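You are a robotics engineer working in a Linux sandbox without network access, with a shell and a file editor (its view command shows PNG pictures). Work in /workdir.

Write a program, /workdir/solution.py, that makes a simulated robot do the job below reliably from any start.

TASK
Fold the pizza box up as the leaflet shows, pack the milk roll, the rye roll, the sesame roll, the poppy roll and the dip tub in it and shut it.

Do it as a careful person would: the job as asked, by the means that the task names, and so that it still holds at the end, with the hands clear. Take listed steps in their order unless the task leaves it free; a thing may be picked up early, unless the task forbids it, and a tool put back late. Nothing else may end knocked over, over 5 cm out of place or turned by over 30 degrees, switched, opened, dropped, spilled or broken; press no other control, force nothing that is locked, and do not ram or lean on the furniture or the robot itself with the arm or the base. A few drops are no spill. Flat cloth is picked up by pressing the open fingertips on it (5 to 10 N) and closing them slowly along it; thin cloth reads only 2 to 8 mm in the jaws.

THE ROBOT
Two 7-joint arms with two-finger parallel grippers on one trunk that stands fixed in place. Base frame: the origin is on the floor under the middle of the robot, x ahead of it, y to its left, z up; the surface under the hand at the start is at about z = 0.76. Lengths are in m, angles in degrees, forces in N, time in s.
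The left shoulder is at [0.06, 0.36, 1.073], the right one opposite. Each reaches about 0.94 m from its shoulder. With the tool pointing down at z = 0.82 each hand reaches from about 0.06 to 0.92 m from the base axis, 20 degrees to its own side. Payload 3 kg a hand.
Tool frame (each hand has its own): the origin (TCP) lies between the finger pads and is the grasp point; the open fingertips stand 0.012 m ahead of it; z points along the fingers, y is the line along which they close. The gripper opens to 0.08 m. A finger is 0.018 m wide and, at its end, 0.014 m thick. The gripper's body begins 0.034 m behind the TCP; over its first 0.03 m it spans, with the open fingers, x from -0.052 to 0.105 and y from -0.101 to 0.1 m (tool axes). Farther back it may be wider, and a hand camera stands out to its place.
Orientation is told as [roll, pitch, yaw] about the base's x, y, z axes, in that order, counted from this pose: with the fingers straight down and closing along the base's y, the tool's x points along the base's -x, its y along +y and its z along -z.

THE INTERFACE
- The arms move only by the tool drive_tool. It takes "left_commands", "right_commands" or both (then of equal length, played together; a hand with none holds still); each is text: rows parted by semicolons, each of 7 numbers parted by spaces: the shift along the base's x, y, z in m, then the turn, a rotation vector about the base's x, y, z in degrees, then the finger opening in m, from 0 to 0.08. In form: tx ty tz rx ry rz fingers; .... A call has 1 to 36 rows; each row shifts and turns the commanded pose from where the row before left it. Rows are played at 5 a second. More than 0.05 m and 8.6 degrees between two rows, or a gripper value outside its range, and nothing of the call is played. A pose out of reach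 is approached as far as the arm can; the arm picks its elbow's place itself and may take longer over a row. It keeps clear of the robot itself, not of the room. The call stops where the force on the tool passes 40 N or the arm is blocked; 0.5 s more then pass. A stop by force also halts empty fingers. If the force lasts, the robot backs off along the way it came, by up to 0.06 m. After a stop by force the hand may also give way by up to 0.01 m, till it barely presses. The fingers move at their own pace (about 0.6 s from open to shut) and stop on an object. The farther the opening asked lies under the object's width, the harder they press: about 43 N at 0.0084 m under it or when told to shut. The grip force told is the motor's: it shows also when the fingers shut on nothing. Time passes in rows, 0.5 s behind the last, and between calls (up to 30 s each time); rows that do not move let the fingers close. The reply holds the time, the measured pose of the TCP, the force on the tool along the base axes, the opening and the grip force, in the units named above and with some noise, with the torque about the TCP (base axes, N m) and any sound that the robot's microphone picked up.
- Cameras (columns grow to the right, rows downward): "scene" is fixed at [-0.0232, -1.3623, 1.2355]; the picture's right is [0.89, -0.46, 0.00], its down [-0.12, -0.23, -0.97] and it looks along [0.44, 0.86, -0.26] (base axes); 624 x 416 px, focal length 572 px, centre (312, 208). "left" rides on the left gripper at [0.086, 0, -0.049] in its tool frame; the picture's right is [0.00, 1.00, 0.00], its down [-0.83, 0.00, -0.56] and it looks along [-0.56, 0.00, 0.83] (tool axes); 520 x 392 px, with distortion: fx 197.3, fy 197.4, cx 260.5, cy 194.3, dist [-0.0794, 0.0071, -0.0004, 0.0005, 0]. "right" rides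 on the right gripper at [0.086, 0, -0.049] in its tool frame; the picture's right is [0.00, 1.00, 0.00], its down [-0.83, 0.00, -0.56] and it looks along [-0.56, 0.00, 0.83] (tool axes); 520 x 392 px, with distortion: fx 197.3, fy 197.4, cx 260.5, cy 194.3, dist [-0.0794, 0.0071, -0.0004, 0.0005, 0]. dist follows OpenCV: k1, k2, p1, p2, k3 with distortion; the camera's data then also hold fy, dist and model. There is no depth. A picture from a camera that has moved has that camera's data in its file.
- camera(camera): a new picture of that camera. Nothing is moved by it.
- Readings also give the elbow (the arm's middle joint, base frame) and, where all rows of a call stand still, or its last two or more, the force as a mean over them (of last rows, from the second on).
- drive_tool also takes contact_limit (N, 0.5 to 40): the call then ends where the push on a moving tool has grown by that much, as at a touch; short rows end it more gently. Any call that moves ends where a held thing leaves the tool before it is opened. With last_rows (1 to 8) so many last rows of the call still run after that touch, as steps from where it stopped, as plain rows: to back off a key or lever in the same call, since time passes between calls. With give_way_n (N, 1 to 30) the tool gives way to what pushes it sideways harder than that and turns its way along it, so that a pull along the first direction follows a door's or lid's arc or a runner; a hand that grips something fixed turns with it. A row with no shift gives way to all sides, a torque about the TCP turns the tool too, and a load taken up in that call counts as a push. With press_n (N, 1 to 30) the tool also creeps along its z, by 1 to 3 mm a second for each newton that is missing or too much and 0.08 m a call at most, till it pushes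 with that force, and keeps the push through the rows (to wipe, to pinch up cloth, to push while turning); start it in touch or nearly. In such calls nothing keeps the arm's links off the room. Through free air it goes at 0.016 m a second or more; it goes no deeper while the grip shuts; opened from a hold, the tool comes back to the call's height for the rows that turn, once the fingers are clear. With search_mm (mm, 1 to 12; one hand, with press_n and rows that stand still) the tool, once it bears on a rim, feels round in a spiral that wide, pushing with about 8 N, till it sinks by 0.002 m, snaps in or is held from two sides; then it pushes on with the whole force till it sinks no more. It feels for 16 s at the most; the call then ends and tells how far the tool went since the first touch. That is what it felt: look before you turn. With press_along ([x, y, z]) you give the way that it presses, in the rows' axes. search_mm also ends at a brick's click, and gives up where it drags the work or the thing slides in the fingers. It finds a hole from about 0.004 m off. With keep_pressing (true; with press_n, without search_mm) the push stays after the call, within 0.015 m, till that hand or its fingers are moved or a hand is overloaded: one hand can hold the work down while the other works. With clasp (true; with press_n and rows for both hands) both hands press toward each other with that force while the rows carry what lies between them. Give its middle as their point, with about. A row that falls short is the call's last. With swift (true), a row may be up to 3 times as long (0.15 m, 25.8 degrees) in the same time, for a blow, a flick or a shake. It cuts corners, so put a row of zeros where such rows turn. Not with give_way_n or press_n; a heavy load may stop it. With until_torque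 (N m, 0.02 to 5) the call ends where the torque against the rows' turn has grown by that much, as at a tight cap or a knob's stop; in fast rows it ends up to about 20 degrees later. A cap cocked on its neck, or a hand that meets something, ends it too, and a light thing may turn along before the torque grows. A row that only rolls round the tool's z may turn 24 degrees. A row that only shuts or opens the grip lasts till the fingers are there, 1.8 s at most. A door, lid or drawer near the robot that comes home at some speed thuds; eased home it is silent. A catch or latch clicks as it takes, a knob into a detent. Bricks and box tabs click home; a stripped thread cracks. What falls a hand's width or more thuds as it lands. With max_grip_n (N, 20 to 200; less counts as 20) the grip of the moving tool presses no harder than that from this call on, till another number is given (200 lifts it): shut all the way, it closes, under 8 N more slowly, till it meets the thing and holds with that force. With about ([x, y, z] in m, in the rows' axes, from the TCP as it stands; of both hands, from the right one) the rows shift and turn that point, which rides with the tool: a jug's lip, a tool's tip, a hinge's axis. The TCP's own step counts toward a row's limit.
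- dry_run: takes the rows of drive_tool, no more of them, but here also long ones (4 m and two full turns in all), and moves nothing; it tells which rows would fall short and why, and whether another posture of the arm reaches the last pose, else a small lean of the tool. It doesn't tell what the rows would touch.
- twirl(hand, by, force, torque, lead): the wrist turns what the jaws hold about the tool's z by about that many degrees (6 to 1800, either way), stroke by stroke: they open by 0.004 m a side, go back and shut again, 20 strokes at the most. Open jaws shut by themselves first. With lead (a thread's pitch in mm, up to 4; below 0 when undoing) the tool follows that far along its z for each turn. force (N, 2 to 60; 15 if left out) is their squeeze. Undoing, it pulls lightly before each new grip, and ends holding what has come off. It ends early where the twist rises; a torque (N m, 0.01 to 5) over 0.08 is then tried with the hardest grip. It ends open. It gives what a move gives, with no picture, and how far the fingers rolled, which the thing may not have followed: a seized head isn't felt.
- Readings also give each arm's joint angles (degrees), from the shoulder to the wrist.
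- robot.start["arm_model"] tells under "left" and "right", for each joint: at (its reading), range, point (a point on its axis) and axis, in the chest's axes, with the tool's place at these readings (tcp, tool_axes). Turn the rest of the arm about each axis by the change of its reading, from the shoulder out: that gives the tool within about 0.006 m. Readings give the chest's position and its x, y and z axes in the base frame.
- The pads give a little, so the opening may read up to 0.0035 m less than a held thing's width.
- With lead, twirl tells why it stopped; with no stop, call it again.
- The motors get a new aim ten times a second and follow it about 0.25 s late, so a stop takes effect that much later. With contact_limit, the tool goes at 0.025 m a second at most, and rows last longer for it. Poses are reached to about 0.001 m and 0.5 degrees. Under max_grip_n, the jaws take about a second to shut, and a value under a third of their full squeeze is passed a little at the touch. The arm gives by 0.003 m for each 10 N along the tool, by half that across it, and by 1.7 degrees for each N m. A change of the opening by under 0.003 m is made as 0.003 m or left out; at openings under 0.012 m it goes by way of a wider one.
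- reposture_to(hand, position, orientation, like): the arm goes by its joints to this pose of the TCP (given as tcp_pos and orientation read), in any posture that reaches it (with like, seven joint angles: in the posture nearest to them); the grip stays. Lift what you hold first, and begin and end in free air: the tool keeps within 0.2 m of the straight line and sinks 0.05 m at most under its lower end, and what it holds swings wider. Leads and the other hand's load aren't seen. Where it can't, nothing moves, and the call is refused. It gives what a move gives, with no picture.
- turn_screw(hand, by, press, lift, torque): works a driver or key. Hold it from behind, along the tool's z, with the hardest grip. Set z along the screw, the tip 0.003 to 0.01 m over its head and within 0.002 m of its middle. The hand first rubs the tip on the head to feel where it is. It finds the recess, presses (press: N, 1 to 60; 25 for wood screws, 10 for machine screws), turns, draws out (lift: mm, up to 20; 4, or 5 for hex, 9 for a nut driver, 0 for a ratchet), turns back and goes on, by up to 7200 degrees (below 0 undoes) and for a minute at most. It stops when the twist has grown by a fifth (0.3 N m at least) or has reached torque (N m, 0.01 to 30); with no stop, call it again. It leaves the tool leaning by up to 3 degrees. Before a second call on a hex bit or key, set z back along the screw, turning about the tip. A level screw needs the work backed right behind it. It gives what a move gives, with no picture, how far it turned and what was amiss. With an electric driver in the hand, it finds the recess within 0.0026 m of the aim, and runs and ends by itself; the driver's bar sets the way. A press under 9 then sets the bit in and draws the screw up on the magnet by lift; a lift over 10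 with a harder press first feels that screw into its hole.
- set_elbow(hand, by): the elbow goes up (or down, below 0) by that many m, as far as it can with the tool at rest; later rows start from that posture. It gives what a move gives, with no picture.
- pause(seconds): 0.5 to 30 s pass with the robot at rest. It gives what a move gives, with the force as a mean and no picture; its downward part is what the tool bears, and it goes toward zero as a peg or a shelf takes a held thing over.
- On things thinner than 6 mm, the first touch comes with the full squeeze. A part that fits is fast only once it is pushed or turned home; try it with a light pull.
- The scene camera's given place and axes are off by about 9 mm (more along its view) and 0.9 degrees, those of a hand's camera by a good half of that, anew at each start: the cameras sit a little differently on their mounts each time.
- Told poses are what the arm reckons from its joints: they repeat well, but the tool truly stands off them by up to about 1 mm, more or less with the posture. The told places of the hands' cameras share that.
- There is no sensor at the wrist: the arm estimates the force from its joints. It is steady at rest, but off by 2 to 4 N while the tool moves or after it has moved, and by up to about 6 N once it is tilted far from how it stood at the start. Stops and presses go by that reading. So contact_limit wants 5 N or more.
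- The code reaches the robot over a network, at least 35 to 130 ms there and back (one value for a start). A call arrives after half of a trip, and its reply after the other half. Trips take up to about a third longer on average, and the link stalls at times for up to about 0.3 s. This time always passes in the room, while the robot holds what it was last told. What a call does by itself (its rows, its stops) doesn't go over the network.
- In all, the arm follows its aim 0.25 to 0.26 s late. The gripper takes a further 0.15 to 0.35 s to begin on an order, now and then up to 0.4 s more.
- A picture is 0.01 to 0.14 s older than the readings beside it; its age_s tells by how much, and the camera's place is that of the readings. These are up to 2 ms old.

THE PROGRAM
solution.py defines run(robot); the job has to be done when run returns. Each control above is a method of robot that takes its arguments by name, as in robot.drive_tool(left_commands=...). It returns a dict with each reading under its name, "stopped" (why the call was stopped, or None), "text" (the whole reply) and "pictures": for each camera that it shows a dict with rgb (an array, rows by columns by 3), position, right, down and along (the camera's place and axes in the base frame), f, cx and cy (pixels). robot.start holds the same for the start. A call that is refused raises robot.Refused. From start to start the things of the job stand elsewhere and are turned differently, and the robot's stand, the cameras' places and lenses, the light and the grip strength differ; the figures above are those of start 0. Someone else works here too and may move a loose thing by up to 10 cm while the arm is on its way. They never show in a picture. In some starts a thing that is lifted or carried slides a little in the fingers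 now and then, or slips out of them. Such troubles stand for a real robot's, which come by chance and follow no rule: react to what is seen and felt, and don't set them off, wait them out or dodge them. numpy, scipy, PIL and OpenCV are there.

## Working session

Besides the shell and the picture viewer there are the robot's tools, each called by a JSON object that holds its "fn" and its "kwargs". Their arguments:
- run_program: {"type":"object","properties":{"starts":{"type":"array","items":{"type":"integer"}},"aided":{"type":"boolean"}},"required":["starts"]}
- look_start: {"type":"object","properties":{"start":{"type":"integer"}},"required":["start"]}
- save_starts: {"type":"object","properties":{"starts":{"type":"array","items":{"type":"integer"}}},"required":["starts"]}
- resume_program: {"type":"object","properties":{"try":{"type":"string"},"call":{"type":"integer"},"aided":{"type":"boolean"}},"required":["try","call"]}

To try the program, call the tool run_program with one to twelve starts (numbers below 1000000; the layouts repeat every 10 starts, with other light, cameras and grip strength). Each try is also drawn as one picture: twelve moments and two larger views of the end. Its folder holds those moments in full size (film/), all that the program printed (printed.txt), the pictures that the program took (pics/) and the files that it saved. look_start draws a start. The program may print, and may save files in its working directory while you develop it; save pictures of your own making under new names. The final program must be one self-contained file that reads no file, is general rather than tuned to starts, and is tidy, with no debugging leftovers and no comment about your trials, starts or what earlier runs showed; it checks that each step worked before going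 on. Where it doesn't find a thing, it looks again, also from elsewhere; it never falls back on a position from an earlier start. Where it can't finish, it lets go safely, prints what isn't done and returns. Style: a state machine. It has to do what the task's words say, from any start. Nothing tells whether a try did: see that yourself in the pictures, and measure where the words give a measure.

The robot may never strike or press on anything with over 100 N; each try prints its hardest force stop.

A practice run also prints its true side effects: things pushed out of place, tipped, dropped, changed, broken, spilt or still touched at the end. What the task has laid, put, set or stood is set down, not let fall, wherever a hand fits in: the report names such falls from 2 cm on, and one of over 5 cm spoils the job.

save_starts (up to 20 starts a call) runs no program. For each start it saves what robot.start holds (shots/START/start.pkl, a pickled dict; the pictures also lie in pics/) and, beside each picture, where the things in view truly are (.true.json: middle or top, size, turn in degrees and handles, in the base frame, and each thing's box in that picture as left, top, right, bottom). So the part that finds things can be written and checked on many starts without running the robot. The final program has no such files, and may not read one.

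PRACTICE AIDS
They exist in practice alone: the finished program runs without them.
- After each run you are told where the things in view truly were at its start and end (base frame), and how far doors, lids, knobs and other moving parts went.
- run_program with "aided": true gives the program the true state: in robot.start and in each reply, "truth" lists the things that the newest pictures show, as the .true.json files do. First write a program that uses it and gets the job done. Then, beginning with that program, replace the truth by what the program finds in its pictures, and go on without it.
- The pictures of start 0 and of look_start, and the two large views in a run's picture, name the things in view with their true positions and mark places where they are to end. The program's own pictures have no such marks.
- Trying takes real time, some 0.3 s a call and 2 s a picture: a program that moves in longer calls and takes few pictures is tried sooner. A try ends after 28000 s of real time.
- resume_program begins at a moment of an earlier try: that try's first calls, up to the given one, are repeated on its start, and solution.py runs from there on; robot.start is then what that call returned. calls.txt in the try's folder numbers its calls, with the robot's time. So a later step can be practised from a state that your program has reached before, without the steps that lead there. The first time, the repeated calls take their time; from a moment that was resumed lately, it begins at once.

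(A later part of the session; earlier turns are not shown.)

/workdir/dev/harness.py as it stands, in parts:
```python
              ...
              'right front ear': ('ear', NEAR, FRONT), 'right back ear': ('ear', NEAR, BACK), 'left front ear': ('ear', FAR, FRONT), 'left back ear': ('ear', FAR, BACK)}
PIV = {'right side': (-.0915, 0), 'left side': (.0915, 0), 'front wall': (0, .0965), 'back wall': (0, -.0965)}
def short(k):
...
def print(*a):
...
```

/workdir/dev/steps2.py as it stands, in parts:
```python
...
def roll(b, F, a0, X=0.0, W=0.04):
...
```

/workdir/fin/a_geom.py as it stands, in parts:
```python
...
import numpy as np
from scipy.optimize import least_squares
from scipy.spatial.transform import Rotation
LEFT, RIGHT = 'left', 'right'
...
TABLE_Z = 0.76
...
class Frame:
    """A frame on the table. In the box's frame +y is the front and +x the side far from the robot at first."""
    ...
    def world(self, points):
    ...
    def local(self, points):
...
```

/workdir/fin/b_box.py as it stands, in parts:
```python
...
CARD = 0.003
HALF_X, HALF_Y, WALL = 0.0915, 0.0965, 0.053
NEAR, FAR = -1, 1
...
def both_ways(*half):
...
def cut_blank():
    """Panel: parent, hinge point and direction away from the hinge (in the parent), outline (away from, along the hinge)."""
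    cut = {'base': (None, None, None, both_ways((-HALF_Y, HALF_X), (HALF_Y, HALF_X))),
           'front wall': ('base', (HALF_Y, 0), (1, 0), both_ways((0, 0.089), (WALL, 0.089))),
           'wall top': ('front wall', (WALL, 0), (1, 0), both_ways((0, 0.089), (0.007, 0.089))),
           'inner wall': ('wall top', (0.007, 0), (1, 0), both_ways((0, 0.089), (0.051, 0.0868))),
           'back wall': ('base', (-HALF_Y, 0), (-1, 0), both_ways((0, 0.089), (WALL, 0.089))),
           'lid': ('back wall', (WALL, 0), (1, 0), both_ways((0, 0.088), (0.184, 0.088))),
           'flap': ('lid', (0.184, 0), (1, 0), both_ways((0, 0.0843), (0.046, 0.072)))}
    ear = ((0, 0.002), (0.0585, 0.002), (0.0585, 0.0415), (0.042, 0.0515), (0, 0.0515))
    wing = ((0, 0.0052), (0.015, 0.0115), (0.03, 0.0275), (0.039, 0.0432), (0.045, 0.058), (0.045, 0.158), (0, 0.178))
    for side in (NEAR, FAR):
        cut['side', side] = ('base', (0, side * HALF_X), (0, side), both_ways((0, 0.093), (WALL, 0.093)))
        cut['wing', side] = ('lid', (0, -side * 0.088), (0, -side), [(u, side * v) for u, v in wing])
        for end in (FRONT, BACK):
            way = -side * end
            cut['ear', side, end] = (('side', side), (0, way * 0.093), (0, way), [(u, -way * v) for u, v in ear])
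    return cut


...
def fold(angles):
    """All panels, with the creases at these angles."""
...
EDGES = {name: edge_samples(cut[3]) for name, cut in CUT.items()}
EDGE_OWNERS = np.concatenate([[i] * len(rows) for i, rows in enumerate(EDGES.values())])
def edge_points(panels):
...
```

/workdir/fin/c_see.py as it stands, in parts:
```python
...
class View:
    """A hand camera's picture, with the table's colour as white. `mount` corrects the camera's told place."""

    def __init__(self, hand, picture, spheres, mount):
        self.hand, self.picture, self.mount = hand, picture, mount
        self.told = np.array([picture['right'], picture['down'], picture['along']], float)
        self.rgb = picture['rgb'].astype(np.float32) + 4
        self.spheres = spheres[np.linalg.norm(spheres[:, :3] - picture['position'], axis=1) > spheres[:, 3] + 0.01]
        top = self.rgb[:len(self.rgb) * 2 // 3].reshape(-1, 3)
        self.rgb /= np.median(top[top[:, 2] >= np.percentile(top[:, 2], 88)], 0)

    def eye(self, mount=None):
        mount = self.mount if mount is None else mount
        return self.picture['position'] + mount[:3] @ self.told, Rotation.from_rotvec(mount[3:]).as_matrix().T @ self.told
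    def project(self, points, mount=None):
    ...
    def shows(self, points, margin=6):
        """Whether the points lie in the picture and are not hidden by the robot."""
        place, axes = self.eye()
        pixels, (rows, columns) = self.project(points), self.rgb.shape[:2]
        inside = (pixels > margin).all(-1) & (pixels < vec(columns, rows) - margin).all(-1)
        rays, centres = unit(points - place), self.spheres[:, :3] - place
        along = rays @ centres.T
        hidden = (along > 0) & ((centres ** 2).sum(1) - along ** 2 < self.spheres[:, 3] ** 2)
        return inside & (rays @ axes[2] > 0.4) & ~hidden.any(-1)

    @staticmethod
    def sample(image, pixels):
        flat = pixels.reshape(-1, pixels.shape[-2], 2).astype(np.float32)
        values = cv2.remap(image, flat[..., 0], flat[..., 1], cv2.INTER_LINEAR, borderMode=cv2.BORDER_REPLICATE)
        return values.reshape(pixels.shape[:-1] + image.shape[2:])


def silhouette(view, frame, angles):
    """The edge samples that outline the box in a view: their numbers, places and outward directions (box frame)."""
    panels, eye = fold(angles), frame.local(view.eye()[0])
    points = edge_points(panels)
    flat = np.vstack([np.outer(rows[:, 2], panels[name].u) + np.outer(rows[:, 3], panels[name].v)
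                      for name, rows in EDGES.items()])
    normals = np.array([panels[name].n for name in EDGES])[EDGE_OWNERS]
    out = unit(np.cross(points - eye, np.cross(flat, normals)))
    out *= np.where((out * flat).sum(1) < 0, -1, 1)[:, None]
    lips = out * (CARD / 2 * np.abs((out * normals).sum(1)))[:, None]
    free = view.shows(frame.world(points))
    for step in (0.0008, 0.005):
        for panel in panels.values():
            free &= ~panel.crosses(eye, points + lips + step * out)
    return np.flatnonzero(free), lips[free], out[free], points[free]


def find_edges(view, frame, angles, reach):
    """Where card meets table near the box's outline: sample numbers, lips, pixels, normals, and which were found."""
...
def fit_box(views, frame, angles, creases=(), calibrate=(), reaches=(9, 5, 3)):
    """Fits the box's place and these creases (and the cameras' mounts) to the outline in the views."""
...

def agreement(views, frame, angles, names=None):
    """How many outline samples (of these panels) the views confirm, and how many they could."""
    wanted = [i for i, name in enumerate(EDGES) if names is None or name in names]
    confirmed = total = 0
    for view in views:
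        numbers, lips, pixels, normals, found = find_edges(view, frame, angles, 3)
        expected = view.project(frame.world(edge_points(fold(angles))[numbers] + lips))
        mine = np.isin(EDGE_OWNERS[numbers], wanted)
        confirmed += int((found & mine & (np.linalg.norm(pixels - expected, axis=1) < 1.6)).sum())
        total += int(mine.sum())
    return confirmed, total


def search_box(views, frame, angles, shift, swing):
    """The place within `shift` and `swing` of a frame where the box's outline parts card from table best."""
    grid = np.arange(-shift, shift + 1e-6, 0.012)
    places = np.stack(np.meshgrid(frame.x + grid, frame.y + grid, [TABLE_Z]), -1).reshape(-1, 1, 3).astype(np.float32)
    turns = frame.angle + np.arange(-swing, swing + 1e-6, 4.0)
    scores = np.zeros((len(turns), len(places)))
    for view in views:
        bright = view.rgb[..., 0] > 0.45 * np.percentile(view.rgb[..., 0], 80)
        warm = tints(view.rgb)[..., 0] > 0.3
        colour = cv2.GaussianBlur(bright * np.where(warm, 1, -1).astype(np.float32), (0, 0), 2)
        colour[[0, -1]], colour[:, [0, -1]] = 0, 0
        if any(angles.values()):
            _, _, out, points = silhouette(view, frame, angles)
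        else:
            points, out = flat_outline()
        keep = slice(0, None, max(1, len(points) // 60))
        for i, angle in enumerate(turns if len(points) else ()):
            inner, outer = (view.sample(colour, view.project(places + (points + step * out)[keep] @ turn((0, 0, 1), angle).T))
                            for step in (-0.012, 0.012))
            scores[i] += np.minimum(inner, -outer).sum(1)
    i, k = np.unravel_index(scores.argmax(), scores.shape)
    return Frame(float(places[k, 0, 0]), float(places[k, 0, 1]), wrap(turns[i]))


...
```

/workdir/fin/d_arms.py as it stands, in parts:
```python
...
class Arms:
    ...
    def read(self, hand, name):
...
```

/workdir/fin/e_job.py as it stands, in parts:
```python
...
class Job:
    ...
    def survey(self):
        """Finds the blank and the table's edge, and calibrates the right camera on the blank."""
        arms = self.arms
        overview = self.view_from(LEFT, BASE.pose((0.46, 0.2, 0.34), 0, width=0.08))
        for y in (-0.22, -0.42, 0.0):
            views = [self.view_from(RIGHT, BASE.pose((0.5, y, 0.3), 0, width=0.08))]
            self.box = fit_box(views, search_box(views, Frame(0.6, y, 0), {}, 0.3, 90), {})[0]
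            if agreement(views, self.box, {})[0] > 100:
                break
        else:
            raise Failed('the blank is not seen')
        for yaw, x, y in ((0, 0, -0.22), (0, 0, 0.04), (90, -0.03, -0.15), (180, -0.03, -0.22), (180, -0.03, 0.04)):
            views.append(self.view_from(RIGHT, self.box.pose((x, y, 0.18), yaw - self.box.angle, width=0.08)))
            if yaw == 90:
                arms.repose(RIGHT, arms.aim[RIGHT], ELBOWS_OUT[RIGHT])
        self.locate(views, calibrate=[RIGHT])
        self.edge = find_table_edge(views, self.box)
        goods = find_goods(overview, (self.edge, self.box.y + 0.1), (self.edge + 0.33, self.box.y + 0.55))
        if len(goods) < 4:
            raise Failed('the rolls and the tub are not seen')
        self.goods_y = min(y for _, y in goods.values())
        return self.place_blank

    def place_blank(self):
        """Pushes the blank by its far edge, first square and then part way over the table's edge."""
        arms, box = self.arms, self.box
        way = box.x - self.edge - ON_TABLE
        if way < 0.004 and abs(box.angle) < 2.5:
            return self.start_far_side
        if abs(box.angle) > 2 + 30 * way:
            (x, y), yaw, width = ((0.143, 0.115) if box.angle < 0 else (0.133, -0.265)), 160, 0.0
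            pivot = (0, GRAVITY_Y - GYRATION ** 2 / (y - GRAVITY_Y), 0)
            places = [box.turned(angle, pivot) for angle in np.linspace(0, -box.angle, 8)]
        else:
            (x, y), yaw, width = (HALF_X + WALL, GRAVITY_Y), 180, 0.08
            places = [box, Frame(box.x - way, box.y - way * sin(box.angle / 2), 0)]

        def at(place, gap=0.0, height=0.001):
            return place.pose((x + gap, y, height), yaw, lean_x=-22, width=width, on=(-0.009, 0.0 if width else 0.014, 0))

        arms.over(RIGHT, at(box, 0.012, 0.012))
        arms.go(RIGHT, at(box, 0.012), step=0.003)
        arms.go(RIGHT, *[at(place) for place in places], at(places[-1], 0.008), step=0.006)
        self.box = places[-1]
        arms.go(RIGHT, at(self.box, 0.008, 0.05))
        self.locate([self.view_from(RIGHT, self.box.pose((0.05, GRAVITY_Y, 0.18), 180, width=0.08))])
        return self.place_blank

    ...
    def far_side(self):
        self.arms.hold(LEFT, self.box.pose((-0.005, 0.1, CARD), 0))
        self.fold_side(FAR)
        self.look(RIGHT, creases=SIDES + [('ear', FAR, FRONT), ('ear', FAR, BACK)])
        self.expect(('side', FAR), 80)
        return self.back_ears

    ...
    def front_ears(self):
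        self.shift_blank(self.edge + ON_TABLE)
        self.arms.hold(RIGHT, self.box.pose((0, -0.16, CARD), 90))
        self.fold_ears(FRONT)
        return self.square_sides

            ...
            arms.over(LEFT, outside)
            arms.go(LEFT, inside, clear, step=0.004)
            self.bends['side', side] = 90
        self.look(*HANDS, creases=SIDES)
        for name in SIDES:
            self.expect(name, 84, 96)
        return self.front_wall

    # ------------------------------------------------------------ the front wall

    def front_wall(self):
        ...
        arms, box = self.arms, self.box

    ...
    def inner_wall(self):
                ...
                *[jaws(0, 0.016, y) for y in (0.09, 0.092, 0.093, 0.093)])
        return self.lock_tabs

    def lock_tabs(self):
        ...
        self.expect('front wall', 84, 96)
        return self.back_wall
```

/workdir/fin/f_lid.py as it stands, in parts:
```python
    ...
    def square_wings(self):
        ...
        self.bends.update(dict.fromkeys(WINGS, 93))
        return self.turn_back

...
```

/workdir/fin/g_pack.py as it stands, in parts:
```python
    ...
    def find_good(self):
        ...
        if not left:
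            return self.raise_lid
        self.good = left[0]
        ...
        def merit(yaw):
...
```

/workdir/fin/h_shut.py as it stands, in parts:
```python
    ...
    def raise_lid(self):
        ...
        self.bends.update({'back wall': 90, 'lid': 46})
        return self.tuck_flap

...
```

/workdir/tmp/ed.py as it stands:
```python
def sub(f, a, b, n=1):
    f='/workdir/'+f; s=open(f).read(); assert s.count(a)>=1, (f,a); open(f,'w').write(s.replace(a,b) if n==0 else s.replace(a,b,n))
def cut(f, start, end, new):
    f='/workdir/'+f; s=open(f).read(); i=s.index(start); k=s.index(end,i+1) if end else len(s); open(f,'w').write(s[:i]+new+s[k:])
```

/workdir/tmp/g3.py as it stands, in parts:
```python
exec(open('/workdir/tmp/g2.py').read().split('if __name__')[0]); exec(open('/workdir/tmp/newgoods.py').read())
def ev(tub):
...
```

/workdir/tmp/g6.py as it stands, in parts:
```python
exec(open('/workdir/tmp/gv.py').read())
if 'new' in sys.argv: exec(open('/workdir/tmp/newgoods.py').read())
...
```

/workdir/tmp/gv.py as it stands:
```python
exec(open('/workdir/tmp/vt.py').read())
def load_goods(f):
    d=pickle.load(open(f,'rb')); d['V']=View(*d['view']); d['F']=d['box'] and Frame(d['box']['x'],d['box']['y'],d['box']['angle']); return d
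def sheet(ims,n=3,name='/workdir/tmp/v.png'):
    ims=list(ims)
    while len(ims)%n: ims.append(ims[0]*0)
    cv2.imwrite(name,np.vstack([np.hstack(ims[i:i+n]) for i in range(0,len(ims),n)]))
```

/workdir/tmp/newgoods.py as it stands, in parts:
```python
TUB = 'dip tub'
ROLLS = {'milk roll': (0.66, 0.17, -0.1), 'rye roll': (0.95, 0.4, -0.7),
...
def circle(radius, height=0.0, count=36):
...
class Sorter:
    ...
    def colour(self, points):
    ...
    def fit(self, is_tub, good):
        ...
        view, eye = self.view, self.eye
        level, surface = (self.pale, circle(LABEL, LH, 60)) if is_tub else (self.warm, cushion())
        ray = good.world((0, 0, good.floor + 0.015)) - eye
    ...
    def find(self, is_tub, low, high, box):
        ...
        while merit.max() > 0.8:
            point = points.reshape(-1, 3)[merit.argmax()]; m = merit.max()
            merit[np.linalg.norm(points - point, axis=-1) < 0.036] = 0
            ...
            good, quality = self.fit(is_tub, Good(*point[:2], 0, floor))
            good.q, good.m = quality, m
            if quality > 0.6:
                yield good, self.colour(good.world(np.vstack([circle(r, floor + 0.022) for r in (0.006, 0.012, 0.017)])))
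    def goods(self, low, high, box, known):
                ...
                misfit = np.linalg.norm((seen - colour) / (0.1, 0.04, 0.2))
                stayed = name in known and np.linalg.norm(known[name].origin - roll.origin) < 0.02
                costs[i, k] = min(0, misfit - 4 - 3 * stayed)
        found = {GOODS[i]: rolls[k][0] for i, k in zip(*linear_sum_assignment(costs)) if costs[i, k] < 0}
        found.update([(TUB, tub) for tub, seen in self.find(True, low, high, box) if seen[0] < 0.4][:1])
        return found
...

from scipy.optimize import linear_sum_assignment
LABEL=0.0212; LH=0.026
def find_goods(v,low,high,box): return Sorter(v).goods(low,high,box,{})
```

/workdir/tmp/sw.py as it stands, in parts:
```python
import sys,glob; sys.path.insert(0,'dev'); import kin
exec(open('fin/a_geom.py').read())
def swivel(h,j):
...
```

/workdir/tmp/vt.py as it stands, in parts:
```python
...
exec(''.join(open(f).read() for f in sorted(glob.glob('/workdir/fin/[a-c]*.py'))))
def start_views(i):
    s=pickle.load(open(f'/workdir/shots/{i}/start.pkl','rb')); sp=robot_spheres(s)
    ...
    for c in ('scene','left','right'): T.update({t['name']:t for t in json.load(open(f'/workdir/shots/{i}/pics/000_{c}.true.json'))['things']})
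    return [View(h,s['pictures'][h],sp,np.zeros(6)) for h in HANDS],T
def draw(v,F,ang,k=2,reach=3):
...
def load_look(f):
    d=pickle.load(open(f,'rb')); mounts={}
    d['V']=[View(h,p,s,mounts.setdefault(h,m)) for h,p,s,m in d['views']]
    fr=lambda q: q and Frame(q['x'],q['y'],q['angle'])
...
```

View /workdir/tmp/v.png

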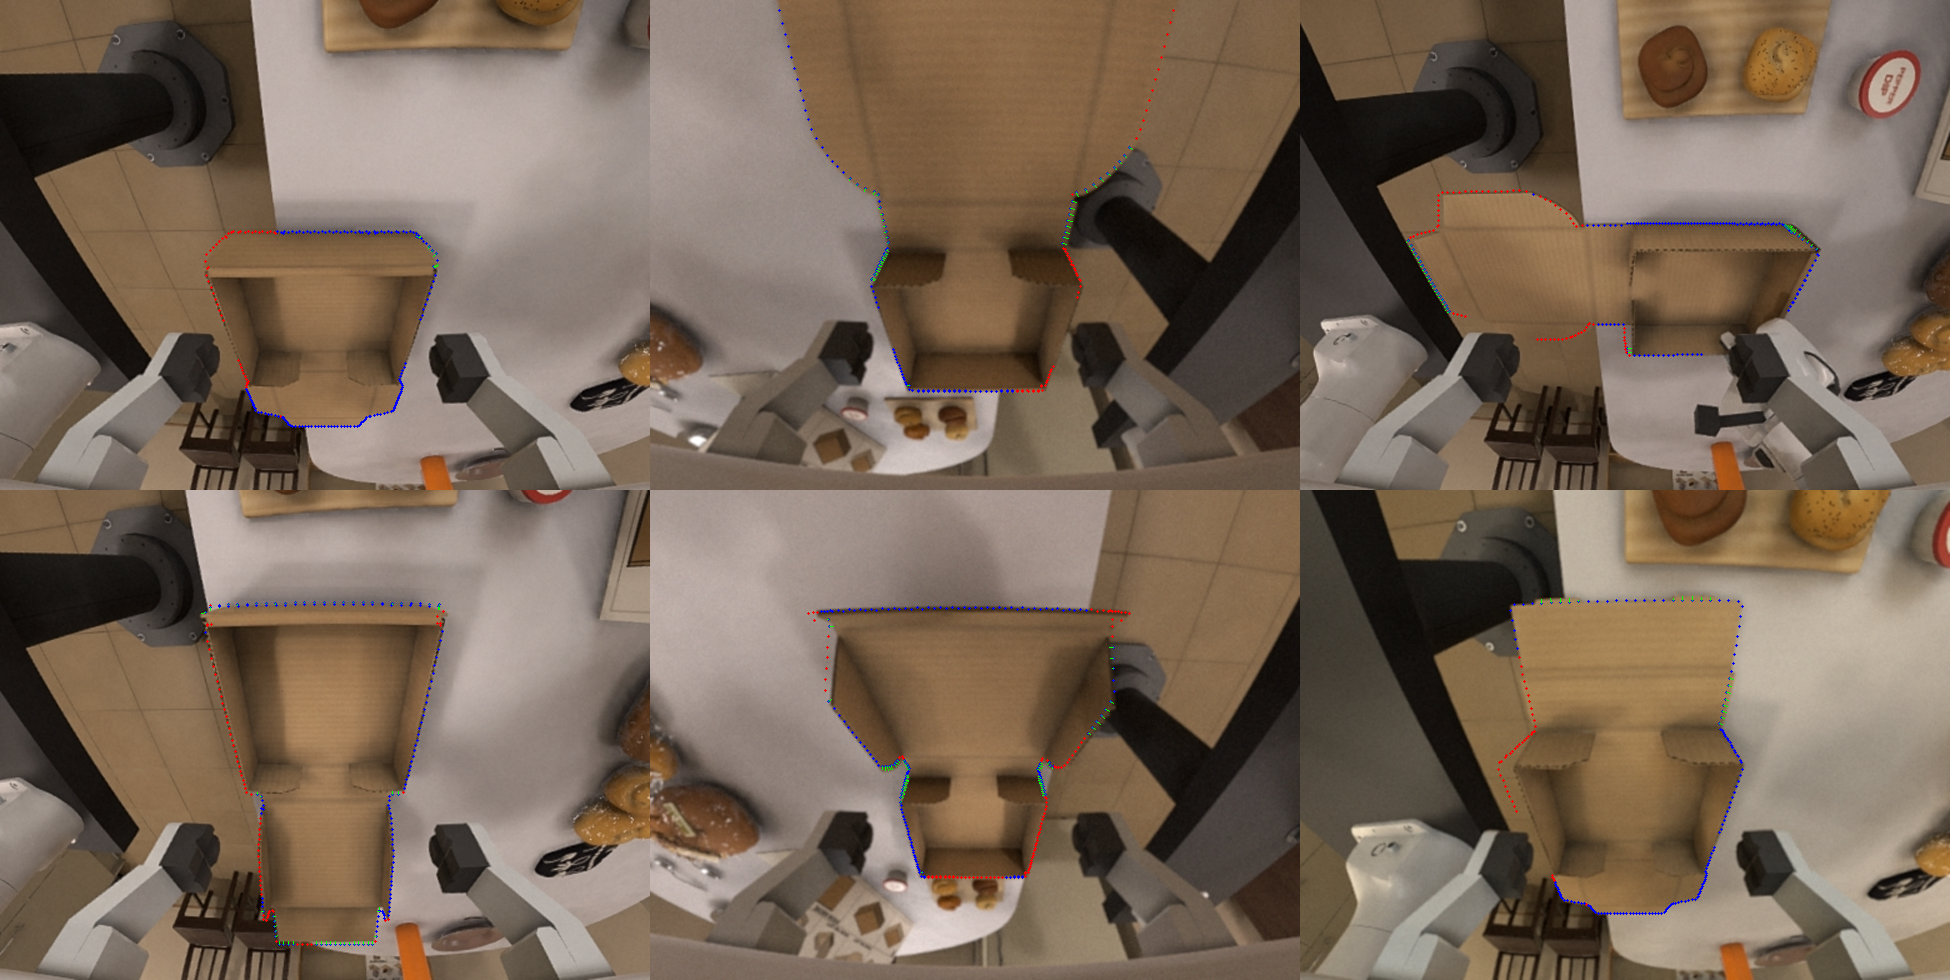

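```bash
cd /workdir && cat > tmp/v8.py <<'E'
exec(open('/workdir/tmp/vt.py').read())
from collections import defaultdict
R=defaultdict(list)
for run in sys.argv[1:]:
    L=[load_look(f) for f in sorted(glob.glob('/workdir/runs/%s/look*.pkl'%run))]
    L=[d for d in L if d['F'] and d['state'] not in('tuck_flap',)]
    for d in L:
        A=dict(d['A0'])
        if d['state'] in ('lock_tabs','back_wall','turn_back','raise_lid'): A.update({'front wall':90,('side',NEAR):90,('side',FAR):90})
        if d['state'] in ('turn_back','raise_lid'): A.update({'back wall':24,'lid':-1,'flap':49,('wing',NEAR):92,('wing',FAR):92})
        if d['state']=='square_sides': A.update({('side',NEAR):89,('side',FAR):90})
        A.update(d['bends']); d['A']=A
    M0={v.hand:v.mount.copy() for v in L[-1]['V']+L[-2]['V']}
    use=[d for d in L if d['state'] in ('survey','place_blank','start_far_side','far_side','back_ears','lock_tabs','back_wall','turn_back','raise_lid') and (d['state']!='start_far_side' or not d['creases'])]
    z=np.r_[M0[LEFT],M0[RIGHT],np.zeros(3*len(use))]
    fr=lambda z,i: Frame(use[i]['F'].x+z[12+3*i],use[i]['F'].y+z[13+3*i],use[i]['F'].angle+z[14+3*i]*200)
    for reach in (5,3,3):
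        for d in L:
            for v in d['V']: v.mount=(z[:6] if v.hand==LEFT else z[6:12]).copy()
        E=[[find_edges(v,fr(z,i),d['A'],reach) for v in d['V']] for i,d in enumerate(use)]; P=[edge_points(fold(d['A'])) for d in use]
        def res(z): return np.concatenate([((v.project(fr(z,i).world(P[i][n]+l),z[:6] if v.hand==LEFT else z[6:12])-px)*nr).sum(1)[ok] for i,d in enumerate(use) for v,(n,l,px,nr,ok) in zip(d['V'],E[i])]+[z[12:]/.0005])
        z=least_squares(res,z,loss='cauchy',f_scale=1,x_scale=.002,max_nfev=15).x
    for h,m in ((LEFT,z[:6]),(RIGHT,z[6:12])): print(run,h,'cal',np.round(M0[h]*1000,1),'diff',np.round((m-M0[h])*1000,1))
    for i,d in enumerate(use):
        for v,(n,l,px,nr,ok) in zip(d['V'],E[i]):
            F=fr(z,i); W=F.world(P[i][n]+l); r=-((v.project(W)-px)*nr).sum(1)*np.linalg.norm(W-v.eye()[0],axis=1)/197*1000
            rows=np.vstack(list(EDGES.values()))[n]; names=list(EDGES)
            for k,row,x,o in zip(EDGE_OWNERS[n],rows,r,ok):
                nm=names[k]; nm=nm if isinstance(nm,str) else nm[0]
                if o: R[nm,'flat' if abs(d['A'].get(names[k],0))<5 and d['state'] in('survey','place_blank','start_far_side') else 'late' if d['state'] in('lock_tabs','back_wall','turn_back','raise_lid') else 'mid','tip' if row[2]>.9 else 'hinge' if row[2]<-.9 else 'edge'].append(x)
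for k in sorted(R):
    if len(R[k])>40: print(k,len(R[k]),np.round(np.percentile(R[k],[25,50,75]),1))
E
python tmp/v8.py 051_start1 051_start2 051_start5 051_start0
```

```text
051_start1 left cal [ -2.   -3.2  15.2 -18.5   4.2  -4. ] diff [ 0.4  0.8 -0.5  2.7 -1.9 -0.7]
051_start1 right cal [ 3.1  1.9 -8.6  3.6  0.6  5.5] diff [-1.  -0.6  0.5 -1.1  2.8 -0.3]
051_start2 left cal [-2.7 -4.9  7.2 -6.9  0.4  2.3] diff [ 1.   0.7 -0.7  1.6 -4.   2.6]
051_start2 right cal [-1.7 -0.2 -2.   1.4  3.7 -3.6] diff [ 0.2 -0.1  0.8  0.9 -0.4  0.3]
051_start5 left cal [ 1.7  1.   9.7  7.8 -0.1 -5.2] diff [ 0.9 -1.6  0.3 -2.1 -3.4  2.5]
051_start5 right cal [ 2.1  3.9  3.4  2.3  1.1 -4.8] diff [-0.3 -0.4  0.9  1.3  2.  -0.5]
051_start0 left cal [ -2.2   5.9   1.2 -14.1   8.4  -9.7] diff [ 0.5  0.9 -0.2  1.7 -1.8  0.4]
051_start0 right cal [ 0.1  2.8 -9.6  0.9 -3.9 -1.9] diff [-0.2  0.3  0.3  0.5  0.7 -0.2]
('back wall', 'late', 'edge') 304 [0.9 1.6 2.4]
('back wall', 'mid', 'edge') 228 [1.9 2.5 2.9]
('base', 'late', 'edge') 301 [-0.3 -0.1  0. ]
('base', 'late', 'tip') 244 [-0.   0.1  0.3]
('ear', 'flat', 'edge') 1153 [-0.5 -0.2  0.1]
('ear', 'flat', 'tip') 908 [0.5 1.  1.6]
('ear', 'late', 'edge') 73 [0.1 0.5 1. ]
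('ear', 'late', 'hinge') 243 [0.1 0.4 1.5]
('ear', 'mid', 'edge') 443 [-1.4 -0.6 -0.1]
('ear', 'mid', 'hinge') 183 [-1.5 -0.9 -0.3]
('ear', 'mid', 'tip') 215 [-0.   0.8  1.8]
('flap', 'flat', 'edge') 321 [-2.  -1.3 -0.8]
('flap', 'flat', 'tip') 497 [-1.1 -0.7 -0.4]
('flap', 'late', 'edge') 201 [-1.4 -0.5  0.2]
('flap', 'late', 'tip') 303 [-1.2  0.   3.4]
('flap', 'mid', 'edge') 56 [-1.  -0.7 -0.4]
('flap', 'mid', 'tip') 84 [-0.4 -0.2  0. ]
('front wall', 'late', 'edge') 216 [0.4 0.9 1.8]
('front wall', 'late', 'hinge') 236 [-1.  -0.9 -0.3]
('front wall', 'late', 'tip') 312 [-0.3  0.1  0.7]
('front wall', 'mid', 'edge') 171 [2.3 3.1 3.4]
('inner wall', 'flat', 'edge') 563 [-1.  -0.5 -0.2]
('inner wall', 'flat', 'tip') 1033 [-0.2  0.2  1.6]
('inner wall', 'mid', 'edge') 209 [-0.9 -0.5 -0.1]
('inner wall', 'mid', 'tip') 266 [-0.2  0.2  0.9]
('lid', 'flat', 'edge') 119 [-0.6 -0.1  0.1]
('lid', 'flat', 'tip') 43 [-0.1  0.1  0.4]
('lid', 'late', 'edge') 123 [-0.3 -0.1  0.1]
('side', 'flat', 'tip') 1679 [-0.2  0.1  0.2]
('side', 'late', 'edge') 286 [-0.3  0.2  1.6]
('side', 'late', 'hinge') 270 [-0.7 -0.5 -0.3]
('side', 'late', 'tip') 731 [-0.3 -0.1  0.1]
('side', 'mid', 'edge') 203 [-1.5 -0.8 -0.4]
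('side', 'mid', 'tip') 215 [-0.3 -0.1  0.1]
('wall top', 'flat', 'edge') 73 [-0.7 -0.3 -0.1]
('wall top', 'late', 'hinge') 312 [-0.5 -0.2  0.2]
('wing', 'flat', 'edge') 888 [-1.6 -0.5  0. ]
('wing', 'flat', 'tip') 960 [-0.9 -0.5 -0.1]
('wing', 'late', 'edge') 454 [-1.6 -0.2  0.5]
('wing', 'late', 'hinge') 74 [-0.9 -0.5 -0.3]
('wing', 'late', 'tip') 499 [-0.7 -0.1  0.3]
('wing', 'mid', 'edge') 266 [-0.5 -0.1  0.2]
('wing', 'mid', 'tip') 292 [-0.4 -0.2  0.1]
```

```bash
cd /workdir && for r in 047_start3 051_start1 051_start2 051_start5; do echo $r; grep -A14 "raise_lid" runs/$r/log.txt | tail -13 | cut -c1-150; done; ls runs/051_start2/pics | tail -16 | tr '\n' ' '
```

```text
047_start3
051_start1
@350 raise_lid
   look 355 (0.516 -0.120 0.0) err -0.4 0.4 -0.3 | bw 24/? flap 52/49 wn 94/92 wf 91/91
@361 tuck_flap
   peek 366 65 [6. 1.] 0.1 bw 90 lid 61 flap 49 wn 92 wf 91 [-1. -0. -1.] [ 0. -2.  4.]
   peek 369 flap in [6. 1.] 0.1 bw 87 lid 68 flap 106 wn 92 [-1.  3.  0.] [-0. -5.  2.]
   peek 372 72 [6. 1.] 0.3 bw 86 lid 74 flap 105 wn 92 [-1.  2.  1.] [ 0. -5.  4.]
   peek 375 80 [6. 1.] 0.3 bw 87 lid 81 flap 92 wn 92 [-1.  1.  1.] [-1. -5.  4.]
   peek 379 pressed [6. 3.] 0.3 bw 88 lid 93 flap 87 wn 91 [0. 0. 1.] [ 0. -2.  1.]
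   look 386 (0.522 -0.117 -0.1) err -0.6 1.0 -0.1 | lid 87/93
051_start2
@366 raise_lid
   look 371 (0.501 -0.118 0.0) err -1.6 0.9 0.3 | bw 24/? flap 51/50 wn 93/92 wf 91/92
@377 tuck_flap
   peek 382 65 [8. 0.] -0.0 bw 90 lid 61 flap 50 wn 92 wf 92 [-0.  2. -2.] [0. 2. 4.]
   peek 385 flap in [8. 1.] -0.1 bw 90 lid 63 flap 109 wn 92 [-0.  4. -2.] [0. 0. 2.]
   peek 388 72 [8. 1.] -0.1 bw 89 lid 68 flap 103 wn 92 [-1.  2. -2.] [-0.  1.  5.]
   peek 391 80 [8. 1.] -0.1 bw 89 lid 70 flap 96 wn 92 [ 0.  2. -4.] [-1.  1. 15.]
   ! 392 stopped in row 7 (right hand): the force on the tool passed its limit at 40 N (the readings are from after the
   FAILED stopped in row 7 (right hand): the force on the tool passed its limit at 40 N (the readings are from after the stop)
051_start5
@376 raise_lid
   look 381 (0.611 -0.113 0.0) err 1.3 -5.8 0.3 | bw 24/? flap 76/49 wn 93/92 wf 93/92
@387 tuck_flap
   peek 392 65 [5. 0.] -0.3 bw 90 lid 62 flap 49 wn 92 wf 92 [ 0. -1. -1.] [ 0. -1.  4.]
   peek 395 flap in [5. 0.] -0.3 bw 90 lid 57 flap 81 wn 92 [ 1.  2. -2.] [-1. -4.  9.]
   peek 398 72 [5. 0.] -0.3 bw 89 lid 64 flap 82 wn 92 [ 2.  2. -1.] [-2. -2. 11.]
   peek 401 80 [5. 0.] -0.1 bw 88 lid 68 flap 72 wn 92 [-0.  2. -4.] [-4. -4. 19.]
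   peek 405 pressed [  9. -18.] -1.2 bw 87 lid 91 flap -84 wn 90 [-0. 31.  6.] [ -1. -28.   9.]
   look 412 (0.612 -0.138 -1.9) err 3.5 -1.6 1.0 | lid 88/54
430_scene.json 430_scene.png 431_left.json 431_left.png 433_scene.json 433_scene.png 434_left.json 434_left.png 436_scene.json 436_scene.png 437_left.json 437_left.png 439_scene.json 439_scene.png 440_left.json 440_left.png grep: runs/047_start3/log.txt: No such file or directory
```

```bash
cd /workdir && cp -r fin tmp/fin_0430 && python - <<'E'
exec(open('/workdir/tmp/ed.py').read())
f='fin/b_box.py'
sub(f,"(1, 0), both_ways((0, 0.089), (WALL, 0.089))),\n           'wall top'","(1, 0), both_ways((0, HALF_X), (WALL, HALF_X))),\n           'wall top'")
sub(f,"(-1, 0), both_ways((0, 0.089), (WALL, 0.089)))","(-1, 0), both_ways((0, HALF_X), (WALL, HALF_X)))")
sub(f,"both_ways((0, 0.0843), (0.046, 0.072))","both_ways((0, 0.0832), (0.0455, 0.071))")
sub(f,"(0.0585, 0.002), (0.0585, 0.0415)","(0.0593, 0.002), (0.0593, 0.0415)")
f='fin/a_geom.py'
sub(f,"import least_squares","import least_squares, linear_sum_assignment")
f='fin/c_see.py'
new=open('/workdir/tmp/newgoods.py').read().split('\nfrom scipy')[0]
new=new.replace("circle(LABEL, LH, 60)","circle(0.0212, 0.0256, 60)").replace("; m = merit.max()","").replace("            good.q, good.m = quality, m\n","")
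new=new.replace('''                stayed = name in known and np.linalg.norm(known[name].origin - roll.origin) < 0.02
                costs[i, k] = min(0, misfit - 4 - 3 * stayed)
''','''                stayed = name in known and np.linalg.norm(known[name].origin - roll.origin) < 0.02
                escaped = name in known and known[name].floor == CARD != roll.floor
                costs[i, k] = 0 if escaped else min(0, misfit - 4 - 3 * stayed)
''')
cut(f,"TUB = 'dip tub'",None,new)
cut(f,"def agreement(","def search_box(",'''def agreement(views, frame, angles, edge=0.0, names=EDGES):
    """How many outline samples of these panels the views confirm, and how many have the table behind them."""
    wanted = [i for i, name in enumerate(EDGES) if name in names]
    confirmed = backed = 0
    for view in views:
        numbers, lips, pixels, _, found = find_edges(view, frame, angles, 3)
        points, eye = frame.world(edge_points(fold(angles))[numbers] + lips), view.eye()[0]
        behind = eye + (points - eye) * (eye[2] - TABLE_Z) / np.maximum(eye[2] - points[:, 2:], 1e-3)
        mine = np.isin(EDGE_OWNERS[numbers], wanted)
        confirmed += (mine & found & (np.linalg.norm(pixels - view.project(points), axis=1) < 2)).sum()
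        backed += (mine & (behind[:, 0] > edge + 0.01) & (np.linalg.norm(behind - points, axis=1) < 0.3)).sum()
    return confirmed, backed


def settle_crease(views, frame, angles, name, expected):
    """A crease's angle: as fitted or as found by a sweep, where the views confirm it; else as expected."""
    def count(angle, names=EDGES):
        return agreement(views, frame, {**angles, name: angle}, names=names)[0]

    best = max(np.arange(-36, 125, 4), key=count)
    if count(best) > count(angles[name]) + 10:
        return best
    return angles[name] if count(angles[name]) >= count(expected) else expected


''')
E
cat > tmp/v9.py <<'E'
exec(open('/workdir/tmp/vt.py').read())
EDGE={'0':.4,'1':.4,'2':.35,'3':.4,'4':.4,'5':.5,'6':.35,'7':.4,'8':.4,'9':.5}
def sh(k): return ''.join(w[0] for w in k.split()) if isinstance(k, str) and ' ' in k else k if isinstance(k, str) else k[0][0] + 'nf'[k[1] > 0] + ('BF'[k[2] > 0] if len(k) > 2 else '')
for run in sys.argv[1:]:
    for f in sorted(glob.glob('/workdir/runs/%s/look*.pkl'%run)):
        d=load_look(f); A0=dict(d['A0'])
        if d['state'] in('back_wall','turn_back','raise_lid','tuck_flap'): A0.update({'front wall':90,('side',NEAR):90,('side',FAR):90})
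        if d['state'] in('raise_lid',): A0.update({'flap':50})
        if not d['F'] or d['state']=='survey': continue
        t=time.time(); F,A=fit_box(d['V'],d['F0'],A0,d['creases']); e=d['F'].local(F.origin)*1000; t1=time.time()-t
        c,b=agreement(d['V'],F,A,EDGE[run[-1]])
        s=' '.join('%s %.0f>%.0f/%s(%d/%d)'%(sh(k),A[k],settle_crease(d['V'],F,A,k,A0.get(k,0)),d['bends'].get(k,'?'),*agreement(d['V'],F,A,EDGE[run[-1]],[k])) for k in d['creases'])
        print(run[-1],f[-7:-4],d['state'][:9],'%.1f %.1f %.1f'%(e[0],e[1],F.angle-d['F'].angle),'%d/%d'%(c,b),s,'t %.1f %.1f'%(t1,time.time()-t-t1))
E
python tmp/v9.py 051_start2 051_start5
```

```text
2 021 place_bla -0.8 -0.9 -0.3 239/245  t 0.1 0.0
2 027 place_bla -0.4 -1.0 0.0 170/137  t 0.1 0.0
2 030 start_far 0.3 0.5 0.1 112/78  t 0.0 0.0
2 037 start_far -0.5 1.4 0.4 556/410  t 0.1 0.0
2 053 start_far 0.7 1.0 0.6 203/194 sf 23>23/?(25/25) t 0.1 0.5
2 074 near_side -0.2 1.2 0.2 260/199 sn 88>88/?(0/0) sf 23>23/?(25/25) enF -28>-28/-25.4(0/0) enB -31>-31/-28.2(17/0) t 0.1 1.9
2 092 far_side 1.4 0.8 -0.2 119/91 sn 87>87/87.0(0/0) sf 89>89/87.4(11/11) efF -30>-28/-30.2(9/9) efB -28>-28/-27.0(22/22) t 0.1 0.9
2 103 back_ears 0.3 1.3 -0.0 444/472 sn 87>87/?(29/29) sf 88>88/?(32/32) t 0.1 1.0
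2 117 back_ears 0.5 0.5 0.1 178/182 sn 84>84/84.7(22/22) sf 84>84/84.2(19/19) efB 87>87/87.8(7/7) enB 87>87/87.3(7/7) t 0.1 1.0
2 128 front_ear 0.9 1.5 0.2 288/236 sn 65>65/?(4/0) sf 89>89/?(41/41) t 0.1 1.0
2 141 front_ear 0.7 1.2 -0.3 84/79 sn 39>65/?(0/0) sf 84>84/?(30/30) efF 87>87/87.8(7/7) enF 87>87/89.8(0/0) t 0.1 0.9
2 151 square_si 0.3 1.2 0.4 262/206 sn 71>71/?(4/0) sf 88>90/?(50/50) t 0.1 0.9
2 163 front_wal -0.3 1.9 0.1 107/86 fw 40>40/?(8/8) t 0.1 0.2
2 190 lock_tabs -1.0 0.8 0.1 268/216 fw 85>85/89.5(47/45) t 0.1 0.5
2 198 back_wall -0.5 0.8 0.4 187/164  t 0.0 0.0
2 236 turn_back -0.7 1.0 0.5 402/364  t 0.1 0.0
2 247 turn_back -0.0 1.4 0.2 414/396 bw 24>24/?(17/18) flap 50>50/49.6(52/25) wn 92>92/91.9(47/28) wf 92>93/91.6(58/46) t 0.1 2.0
2 371 raise_lid -0.1 1.1 0.1 416/394 bw 24>24/?(17/18) flap 50>50/49.6(52/25) wn 92>92/91.9(48/26) wf 92>92/91.6(59/46) t 0.1 1.9
5 021 place_bla 1.0 2.4 -0.1 133/136  t 0.1 0.0
5 024 start_far 1.2 3.1 -0.0 123/80  t 0.0 0.0
5 031 start_far 0.4 -0.7 0.4 503/403  t 0.1 0.0
5 048 start_far 2.3 1.8 1.1 162/193 sf 24>24/?(20/20) t 0.1 0.5
5 071 near_side 0.7 1.1 0.3 256/194 sn 91>91/?(0/0) sf 29>29/?(19/19) enF -26>-26/-26.5(4/0) enB -33>-33/-29.9(16/0) t 0.1 1.9
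5 092 far_side 1.8 2.7 -0.1 133/107 sn 90>90/89.5(0/0) sf 91>91/90.2(15/15) efF -31>-31/-32.3(22/22) efB -28>-28/-28.5(22/22) t 0.1 0.9
5 103 back_ears 2.2 0.6 0.2 322/267 sn 89>89/?(0/0) sf 91>91/?(30/30) t 0.1 1.0
5 117 back_ears 2.1 4.2 0.1 121/100 sn 87>-4/82.9(0/0) sf 85>85/84.9(22/22) efB 87>87/90.5(7/7) enB 87>87/86.4(0/0) t 0.1 0.9
5 128 front_ear 1.4 1.2 -0.0 283/229 sn 3>3/?(7/0) sf 91>91/?(36/36) t 0.1 0.9
5 142 front_ear 1.5 -1.5 -0.2 81/73 sn 3>3/?(0/0) sf 85>85/?(22/22) efF 87>87/86.4(7/7) enF 87>87/95.9(0/0) t 0.1 0.9
5 152 square_si 0.7 1.2 0.3 247/195 sn 77>0/?(0/0) sf 91>90/?(45/45) t 0.1 0.9
5 165 front_wal 2.0 -1.3 0.4 106/87 fw 40>40/?(8/8) t 0.1 0.2
5 204 lock_tabs 1.4 -1.3 0.3 249/215 fw 79>72/89.5(45/44) t 0.1 0.5
5 212 back_wall 1.2 2.9 0.3 133/129  t 0.0 0.0
5 250 turn_back -0.5 2.3 0.4 300/280  t 0.1 0.0
5 261 turn_back 0.5 -0.6 0.5 318/292 bw 24>24/?(17/18) flap 56>56/48.7(52/22) wn 93>93/92.4(18/1) wf 94>94/92.1(52/47) t 0.1 1.9
5 381 raise_lid 0.3 -0.5 0.5 321/293 bw 24>24/?(17/18) flap 55>55/48.7(50/22) wn 93>93/92.4(21/1) wf 94>94/92.0(54/47) t 0.1 1.9
5 412 tuck_flap 2.2 -1.6 0.9 115/300 lid 84>84/54.4(8/64) t 0.1 0.5
```

```bash
cd /workdir && python - <<'E'
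exec(open('/workdir/tmp/ed.py').read())
f='fin/c_see.py'
sub(f,'''    """A hand camera's picture, with the table's colour as white. `mount` corrects the camera's told place."""

    def __init__(self, hand, picture, spheres, mount):
        self.hand, self.picture, self.mount = hand, picture, mount
''','''    """A hand camera's picture, with the table's colour as white. `mount` corrects the camera's told place."""

    def __init__(self, hand, picture, spheres, mount, table_edge):
        self.hand, self.picture, self.mount, self.table_edge = hand, picture, mount, table_edge
''')
sub(f,'''    @staticmethod
    def sample(''','''    def has_table_behind(self, points):
        """Only there can card be told from what lies behind it: the floor has nearly its colour."""
        place = self.eye()[0]
        behind = place + (points - place) * (place[2] - TABLE_Z) / np.maximum(place[2] - points[:, 2:], 1e-3)
        return (behind[:, 0] > self.table_edge + 0.008) & (np.linalg.norm(behind - points, axis=1) < 0.4)

    @staticmethod
    def sample(''')
sub(f,"    free = view.shows(frame.world(points))\n","    free = view.shows(frame.world(points)) & view.has_table_behind(frame.world(points))\n")
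cut(f,"def agreement(","def search_box(",'''def agreement(views, frame, angles, names=EDGES):
    """How many outline samples of these panels the views confirm, and how many they could."""
    wanted = [i for i, name in enumerate(EDGES) if name in names]
    confirmed = total = 0
    for view in views:
        numbers, lips, pixels, _, found = find_edges(view, frame, angles, 3)
        expected = view.project(frame.world(edge_points(fold(angles))[numbers] + lips))
        mine = np.isin(EDGE_OWNERS[numbers], wanted)
        confirmed += (mine & found & (np.linalg.norm(pixels - expected, axis=1) < 2)).sum()
        total += mine.sum()
    return confirmed, total


def agrees(views, frame, angles, share, names=EDGES):
    confirmed, total = agreement(views, frame, angles, names)
    return confirmed >= share * total - 4


def measure_box(views, frame, angles, creases):
    """Fits the box, and sweeps each of these creases in case it stands far from where it should."""
    fitted, bends = fit_box(views, frame, angles, creases)
    angles = dict(angles)

    def merit(name, angle):
        confirmed, total = agreement(views, fitted, {**bends, name: angle})
        return confirmed - 0.3 * total

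    for name in creases:
        best = max(np.arange(-36, 125, 4), key=lambda angle: merit(name, angle))
        if merit(name, best) > merit(name, bends[name]) + 8:
            angles[name] = best
            fitted, bends = fit_box(views, fitted, angles, creases)
    return fitted, bends


''')
sub('tmp/vt.py',"View(h,s['pictures'][h],sp,np.zeros(6))","View(h,s['pictures'][h],sp,np.zeros(6),0)")
sub('tmp/vt.py',"View(h,p,s,mounts.setdefault(h,m))","View(h,p,s,mounts.setdefault(h,m),EDGE[f.split('/')[-2][-1]])")
sub('tmp/vt.py',"def start_views","EDGE={'0':.4,'1':.4,'2':.35,'3':.4,'4':.4,'5':.5,'6':.35,'7':.4,'8':.4,'9':.5}\ndef start_views")
sub('tmp/gv.py',"View(*d['view'])","View(*d['view'],0)")
E
cat > tmp/v9.py <<'E'
exec(open('/workdir/tmp/vt.py').read())
def sh(k): return ''.join(w[0] for w in k.split()) if isinstance(k, str) and ' ' in k else k if isinstance(k, str) else k[0][0] + 'nf'[k[1] > 0] + ('BF'[k[2] > 0] if len(k) > 2 else '')
for run in sys.argv[1:]:
    for f in sorted(glob.glob('/workdir/runs/%s/look*.pkl'%run)):
        d=load_look(f); A0=dict(d['A0'])
        if d['state'] in('lock_tabs','back_wall','turn_back','raise_lid','tuck_flap'): A0.update({'front wall':90,('side',NEAR):90,('side',FAR):90})
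        if d['state'] in('front_ears','front_wall'): A0.update({('side',NEAR):87})
        if d['state'] in('raise_lid',): A0.update({'flap':50})
        if d['state']=='lock_tabs': d['creases']=[]
        if d['state']=='tuck_flap': d['creases']=['back wall','lid']
        if not d['F'] or d['state']=='survey': continue
        t=time.time(); F,A=measure_box(d['V'],d['F0'],A0,d['creases']); e=d['F'].local(F.origin)*1000; t1=time.time()-t
        c,b=agreement(d['V'],F,A)
        s=' '.join('%s %.0f/%s(%d/%d)'%(sh(k),A[k],d['bends'].get(k,'?'),*agreement(d['V'],F,A,[k])) for k in d['creases'])
        print(run[-1],f[-7:-4],d['state'][:9],'%.1f %.1f %.1f'%(e[0],e[1],F.angle-d['F'].angle),'%d/%d'%(c,b),s)
E
python tmp/v9.py 051_start2 051_start5
```

```text
2 021 place_bla -0.8 -0.9 -0.3 239/245 
2 027 place_bla -0.2 -1.1 0.0 130/137 
2 030 start_far 1.1 1.0 -0.1 78/78 
2 037 start_far -0.5 1.2 0.4 406/411 
2 053 start_far 1.0 0.7 0.7 156/197 sf 22/?(25/25)
2 074 near_side -0.2 1.3 0.3 191/199 sn 88/?(0/0) sf 23/?(25/25) enF -28/-25.4(0/0) enB -28/-28.2(0/0)
2 092 far_side 1.7 0.3 -0.1 90/90 sn 88/87.0(0/0) sf 89/87.4(11/11) efF -30/-30.2(9/9) efB -27/-27.0(21/21)
2 103 back_ears 0.3 1.3 -0.0 444/472 sn 87/?(29/29) sf 88/?(32/32)
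2 117 back_ears 0.5 0.5 0.1 178/182 sn 84/84.7(22/22) sf 84/84.2(19/19) efB 87/87.8(7/7) enB 87/87.3(7/7)
2 128 front_ear 1.2 1.4 0.2 224/236 sn 87/?(0/0) sf 89/?(41/41)
2 141 front_ear 0.8 1.1 -0.1 76/80 sn 87/?(0/0) sf 85/?(30/30) efF 87/87.8(7/7) enF 87/89.8(0/0)
2 151 square_si 0.3 1.1 0.4 200/206 sn 90/?(0/0) sf 88/?(50/50)
2 163 front_wal -0.3 2.1 0.1 85/86 fw 40/?(8/8)
2 190 lock_tabs 0.5 1.3 -0.2 216/217 
2 198 back_wall -0.5 1.3 0.5 153/165 
2 236 turn_back -0.7 1.2 0.3 353/368 
2 247 turn_back -0.0 1.4 0.1 377/420 bw 24/?(17/18) flap 49/49.6(31/32) wn 94/91.9(33/33) wf 92/91.6(55/55)
2 371 raise_lid -0.1 1.1 0.1 377/420 bw 24/?(18/18) flap 50/49.6(30/32) wn 94/91.9(33/33) wf 92/91.6(55/55)
5 021 place_bla 1.0 2.2 -0.1 126/137 
5 024 start_far 2.0 3.6 -0.2 80/80 
5 031 start_far 0.3 -1.0 0.4 394/403 
5 048 start_far 2.3 1.5 1.2 138/193 sf 24/?(20/20)
5 071 near_side 0.7 1.2 0.3 183/196 sn 88/?(0/0) sf 28/?(19/19) enF -28/-26.5(0/0) enB -28/-29.9(0/0)
5 092 far_side 2.3 2.5 -0.1 106/107 sn 91/89.5(0/0) sf 92/90.2(15/15) efF -31/-32.3(22/22) efB -28/-28.5(22/22)
5 103 back_ears 2.8 0.2 0.2 258/267 sn 89/?(0/0) sf 91/?(29/29)
5 117 back_ears 2.4 4.2 0.0 98/101 sn 87/82.9(0/0) sf 86/84.9(23/23) efB 87/90.5(7/7) enB 87/86.4(0/0)
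5 128 front_ear 2.0 -0.3 -0.1 220/231 sn 87/?(0/0) sf 92/?(32/36)
5 142 front_ear 1.5 -1.5 -0.2 68/73 sn 87/?(0/0) sf 85/?(22/22) efF 87/86.4(7/7) enF 87/95.9(0/0)
5 152 square_si 0.8 0.9 0.4 188/199 sn 90/?(0/0) sf 91/?(45/45)
5 165 front_wal 2.2 -1.1 0.5 86/87 fw 40/?(8/8)
5 204 lock_tabs 1.0 -0.9 0.4 180/215 
5 212 back_wall 1.2 2.9 0.3 130/130 
5 250 turn_back -0.4 2.5 0.4 255/281 
5 261 turn_back 0.4 -0.7 0.4 267/314 bw 24/?(17/17) flap 54/48.7(24/25) wn 98/92.4(4/4) wf 94/92.1(51/57)
5 381 raise_lid 0.2 -0.6 0.4 267/312 bw 24/?(17/17) flap 54/48.7(24/25) wn 98/92.4(3/3) wf 94/92.0(53/57)
5 412 tuck_flap 0.7 -1.1 0.3 158/172 bw 57/52.3(25/26) lid 53/54.4(33/33)
```

```bash
cd /workdir && python - <<'E'
exec(open('/workdir/tmp/gv.py').read())
ims=[]
for a in ('051_start5/look048','051_start2/look053','051_start5/look204'):
    d=load_look('/workdir/runs/%s.pkl'%a); A0=d['A0']; cr=d['creases'] if '204' not in a else []
    if '204' in a: A0.update({'front wall':90,('side',NEAR):90,('side',FAR):90})
    F,A=d['F0'],A0; print('prior',d['F'].local(F.origin)*1000,F.angle-d['F'].angle,d['bends'])
    for i in range(2):
        F,A=fit_box(d['V'],F,A,cr); print(d['F'].local(F.origin)*1000,F.angle-d['F'].angle,agreement(d['V'],F,A))
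    ims+=[draw(v,F,A,k=1.25) for v in d['V']]
sheet(ims[::2]+ims[1::2],3)
E
```

```text
prior [-8.28820307  0.09558732  0.        ] 3.155721203719793 {'wall top': 0.0, 'front wall': -0.2, 'back wall': 3.7, 'inner wall': 0.0, 'lid': -1.6, ('ear', -1, 1): -0.6, ('ear', 1, -1): 1.2, ('ear', 1, 1): 0.2, ('ear', -1, -1): -0.4}
[2.28281935 1.54238724 0.        ] 1.2169350606138323 (np.int64(138), np.int64(193))
[ 2.42803647 -0.5673155   0.        ] 1.2479685201942772 (np.int64(143), np.int64(192))
prior [-9.19017998  0.22609742  0.        ] 3.5115086560586874 {'wall top': 0.0, 'front wall': -0.4, 'back wall': 2.8, 'inner wall': 0.0, 'lid': -1.3, ('ear', -1, 1): -0.4, ('ear', 1, -1): 1.1, ('ear', 1, 1): 0.2, ('ear', -1, -1): -0.4}
[1.04249998 0.73607236 0.        ] 0.7272121930593738 (np.int64(156), np.int64(197))
[1.08050119 0.73605311 0.        ] 0.704290658144354 (np.int64(157), np.int64(197))
prior [ 3.03607305 -1.09635264  0.        ] 0.25775383789307615 {'wall top': 86.7, 'front wall': 89.5, 'inner wall': 92.5, ('ear', 1, 1): 89.6, ('ear', -1, 1): 89.6, ('ear', 1, -1): 90.3, ('ear', -1, -1): 86.1, 'back wall': 0.6, 'lid': -0.7}
[ 0.99398873 -0.92945754  0.        ] 0.4042574036493382 (np.int64(180), np.int64(215))
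[ 1.00924459 -0.90624766  0.        ] 0.39585977317412024 (np.int64(180), np.int64(215))
```

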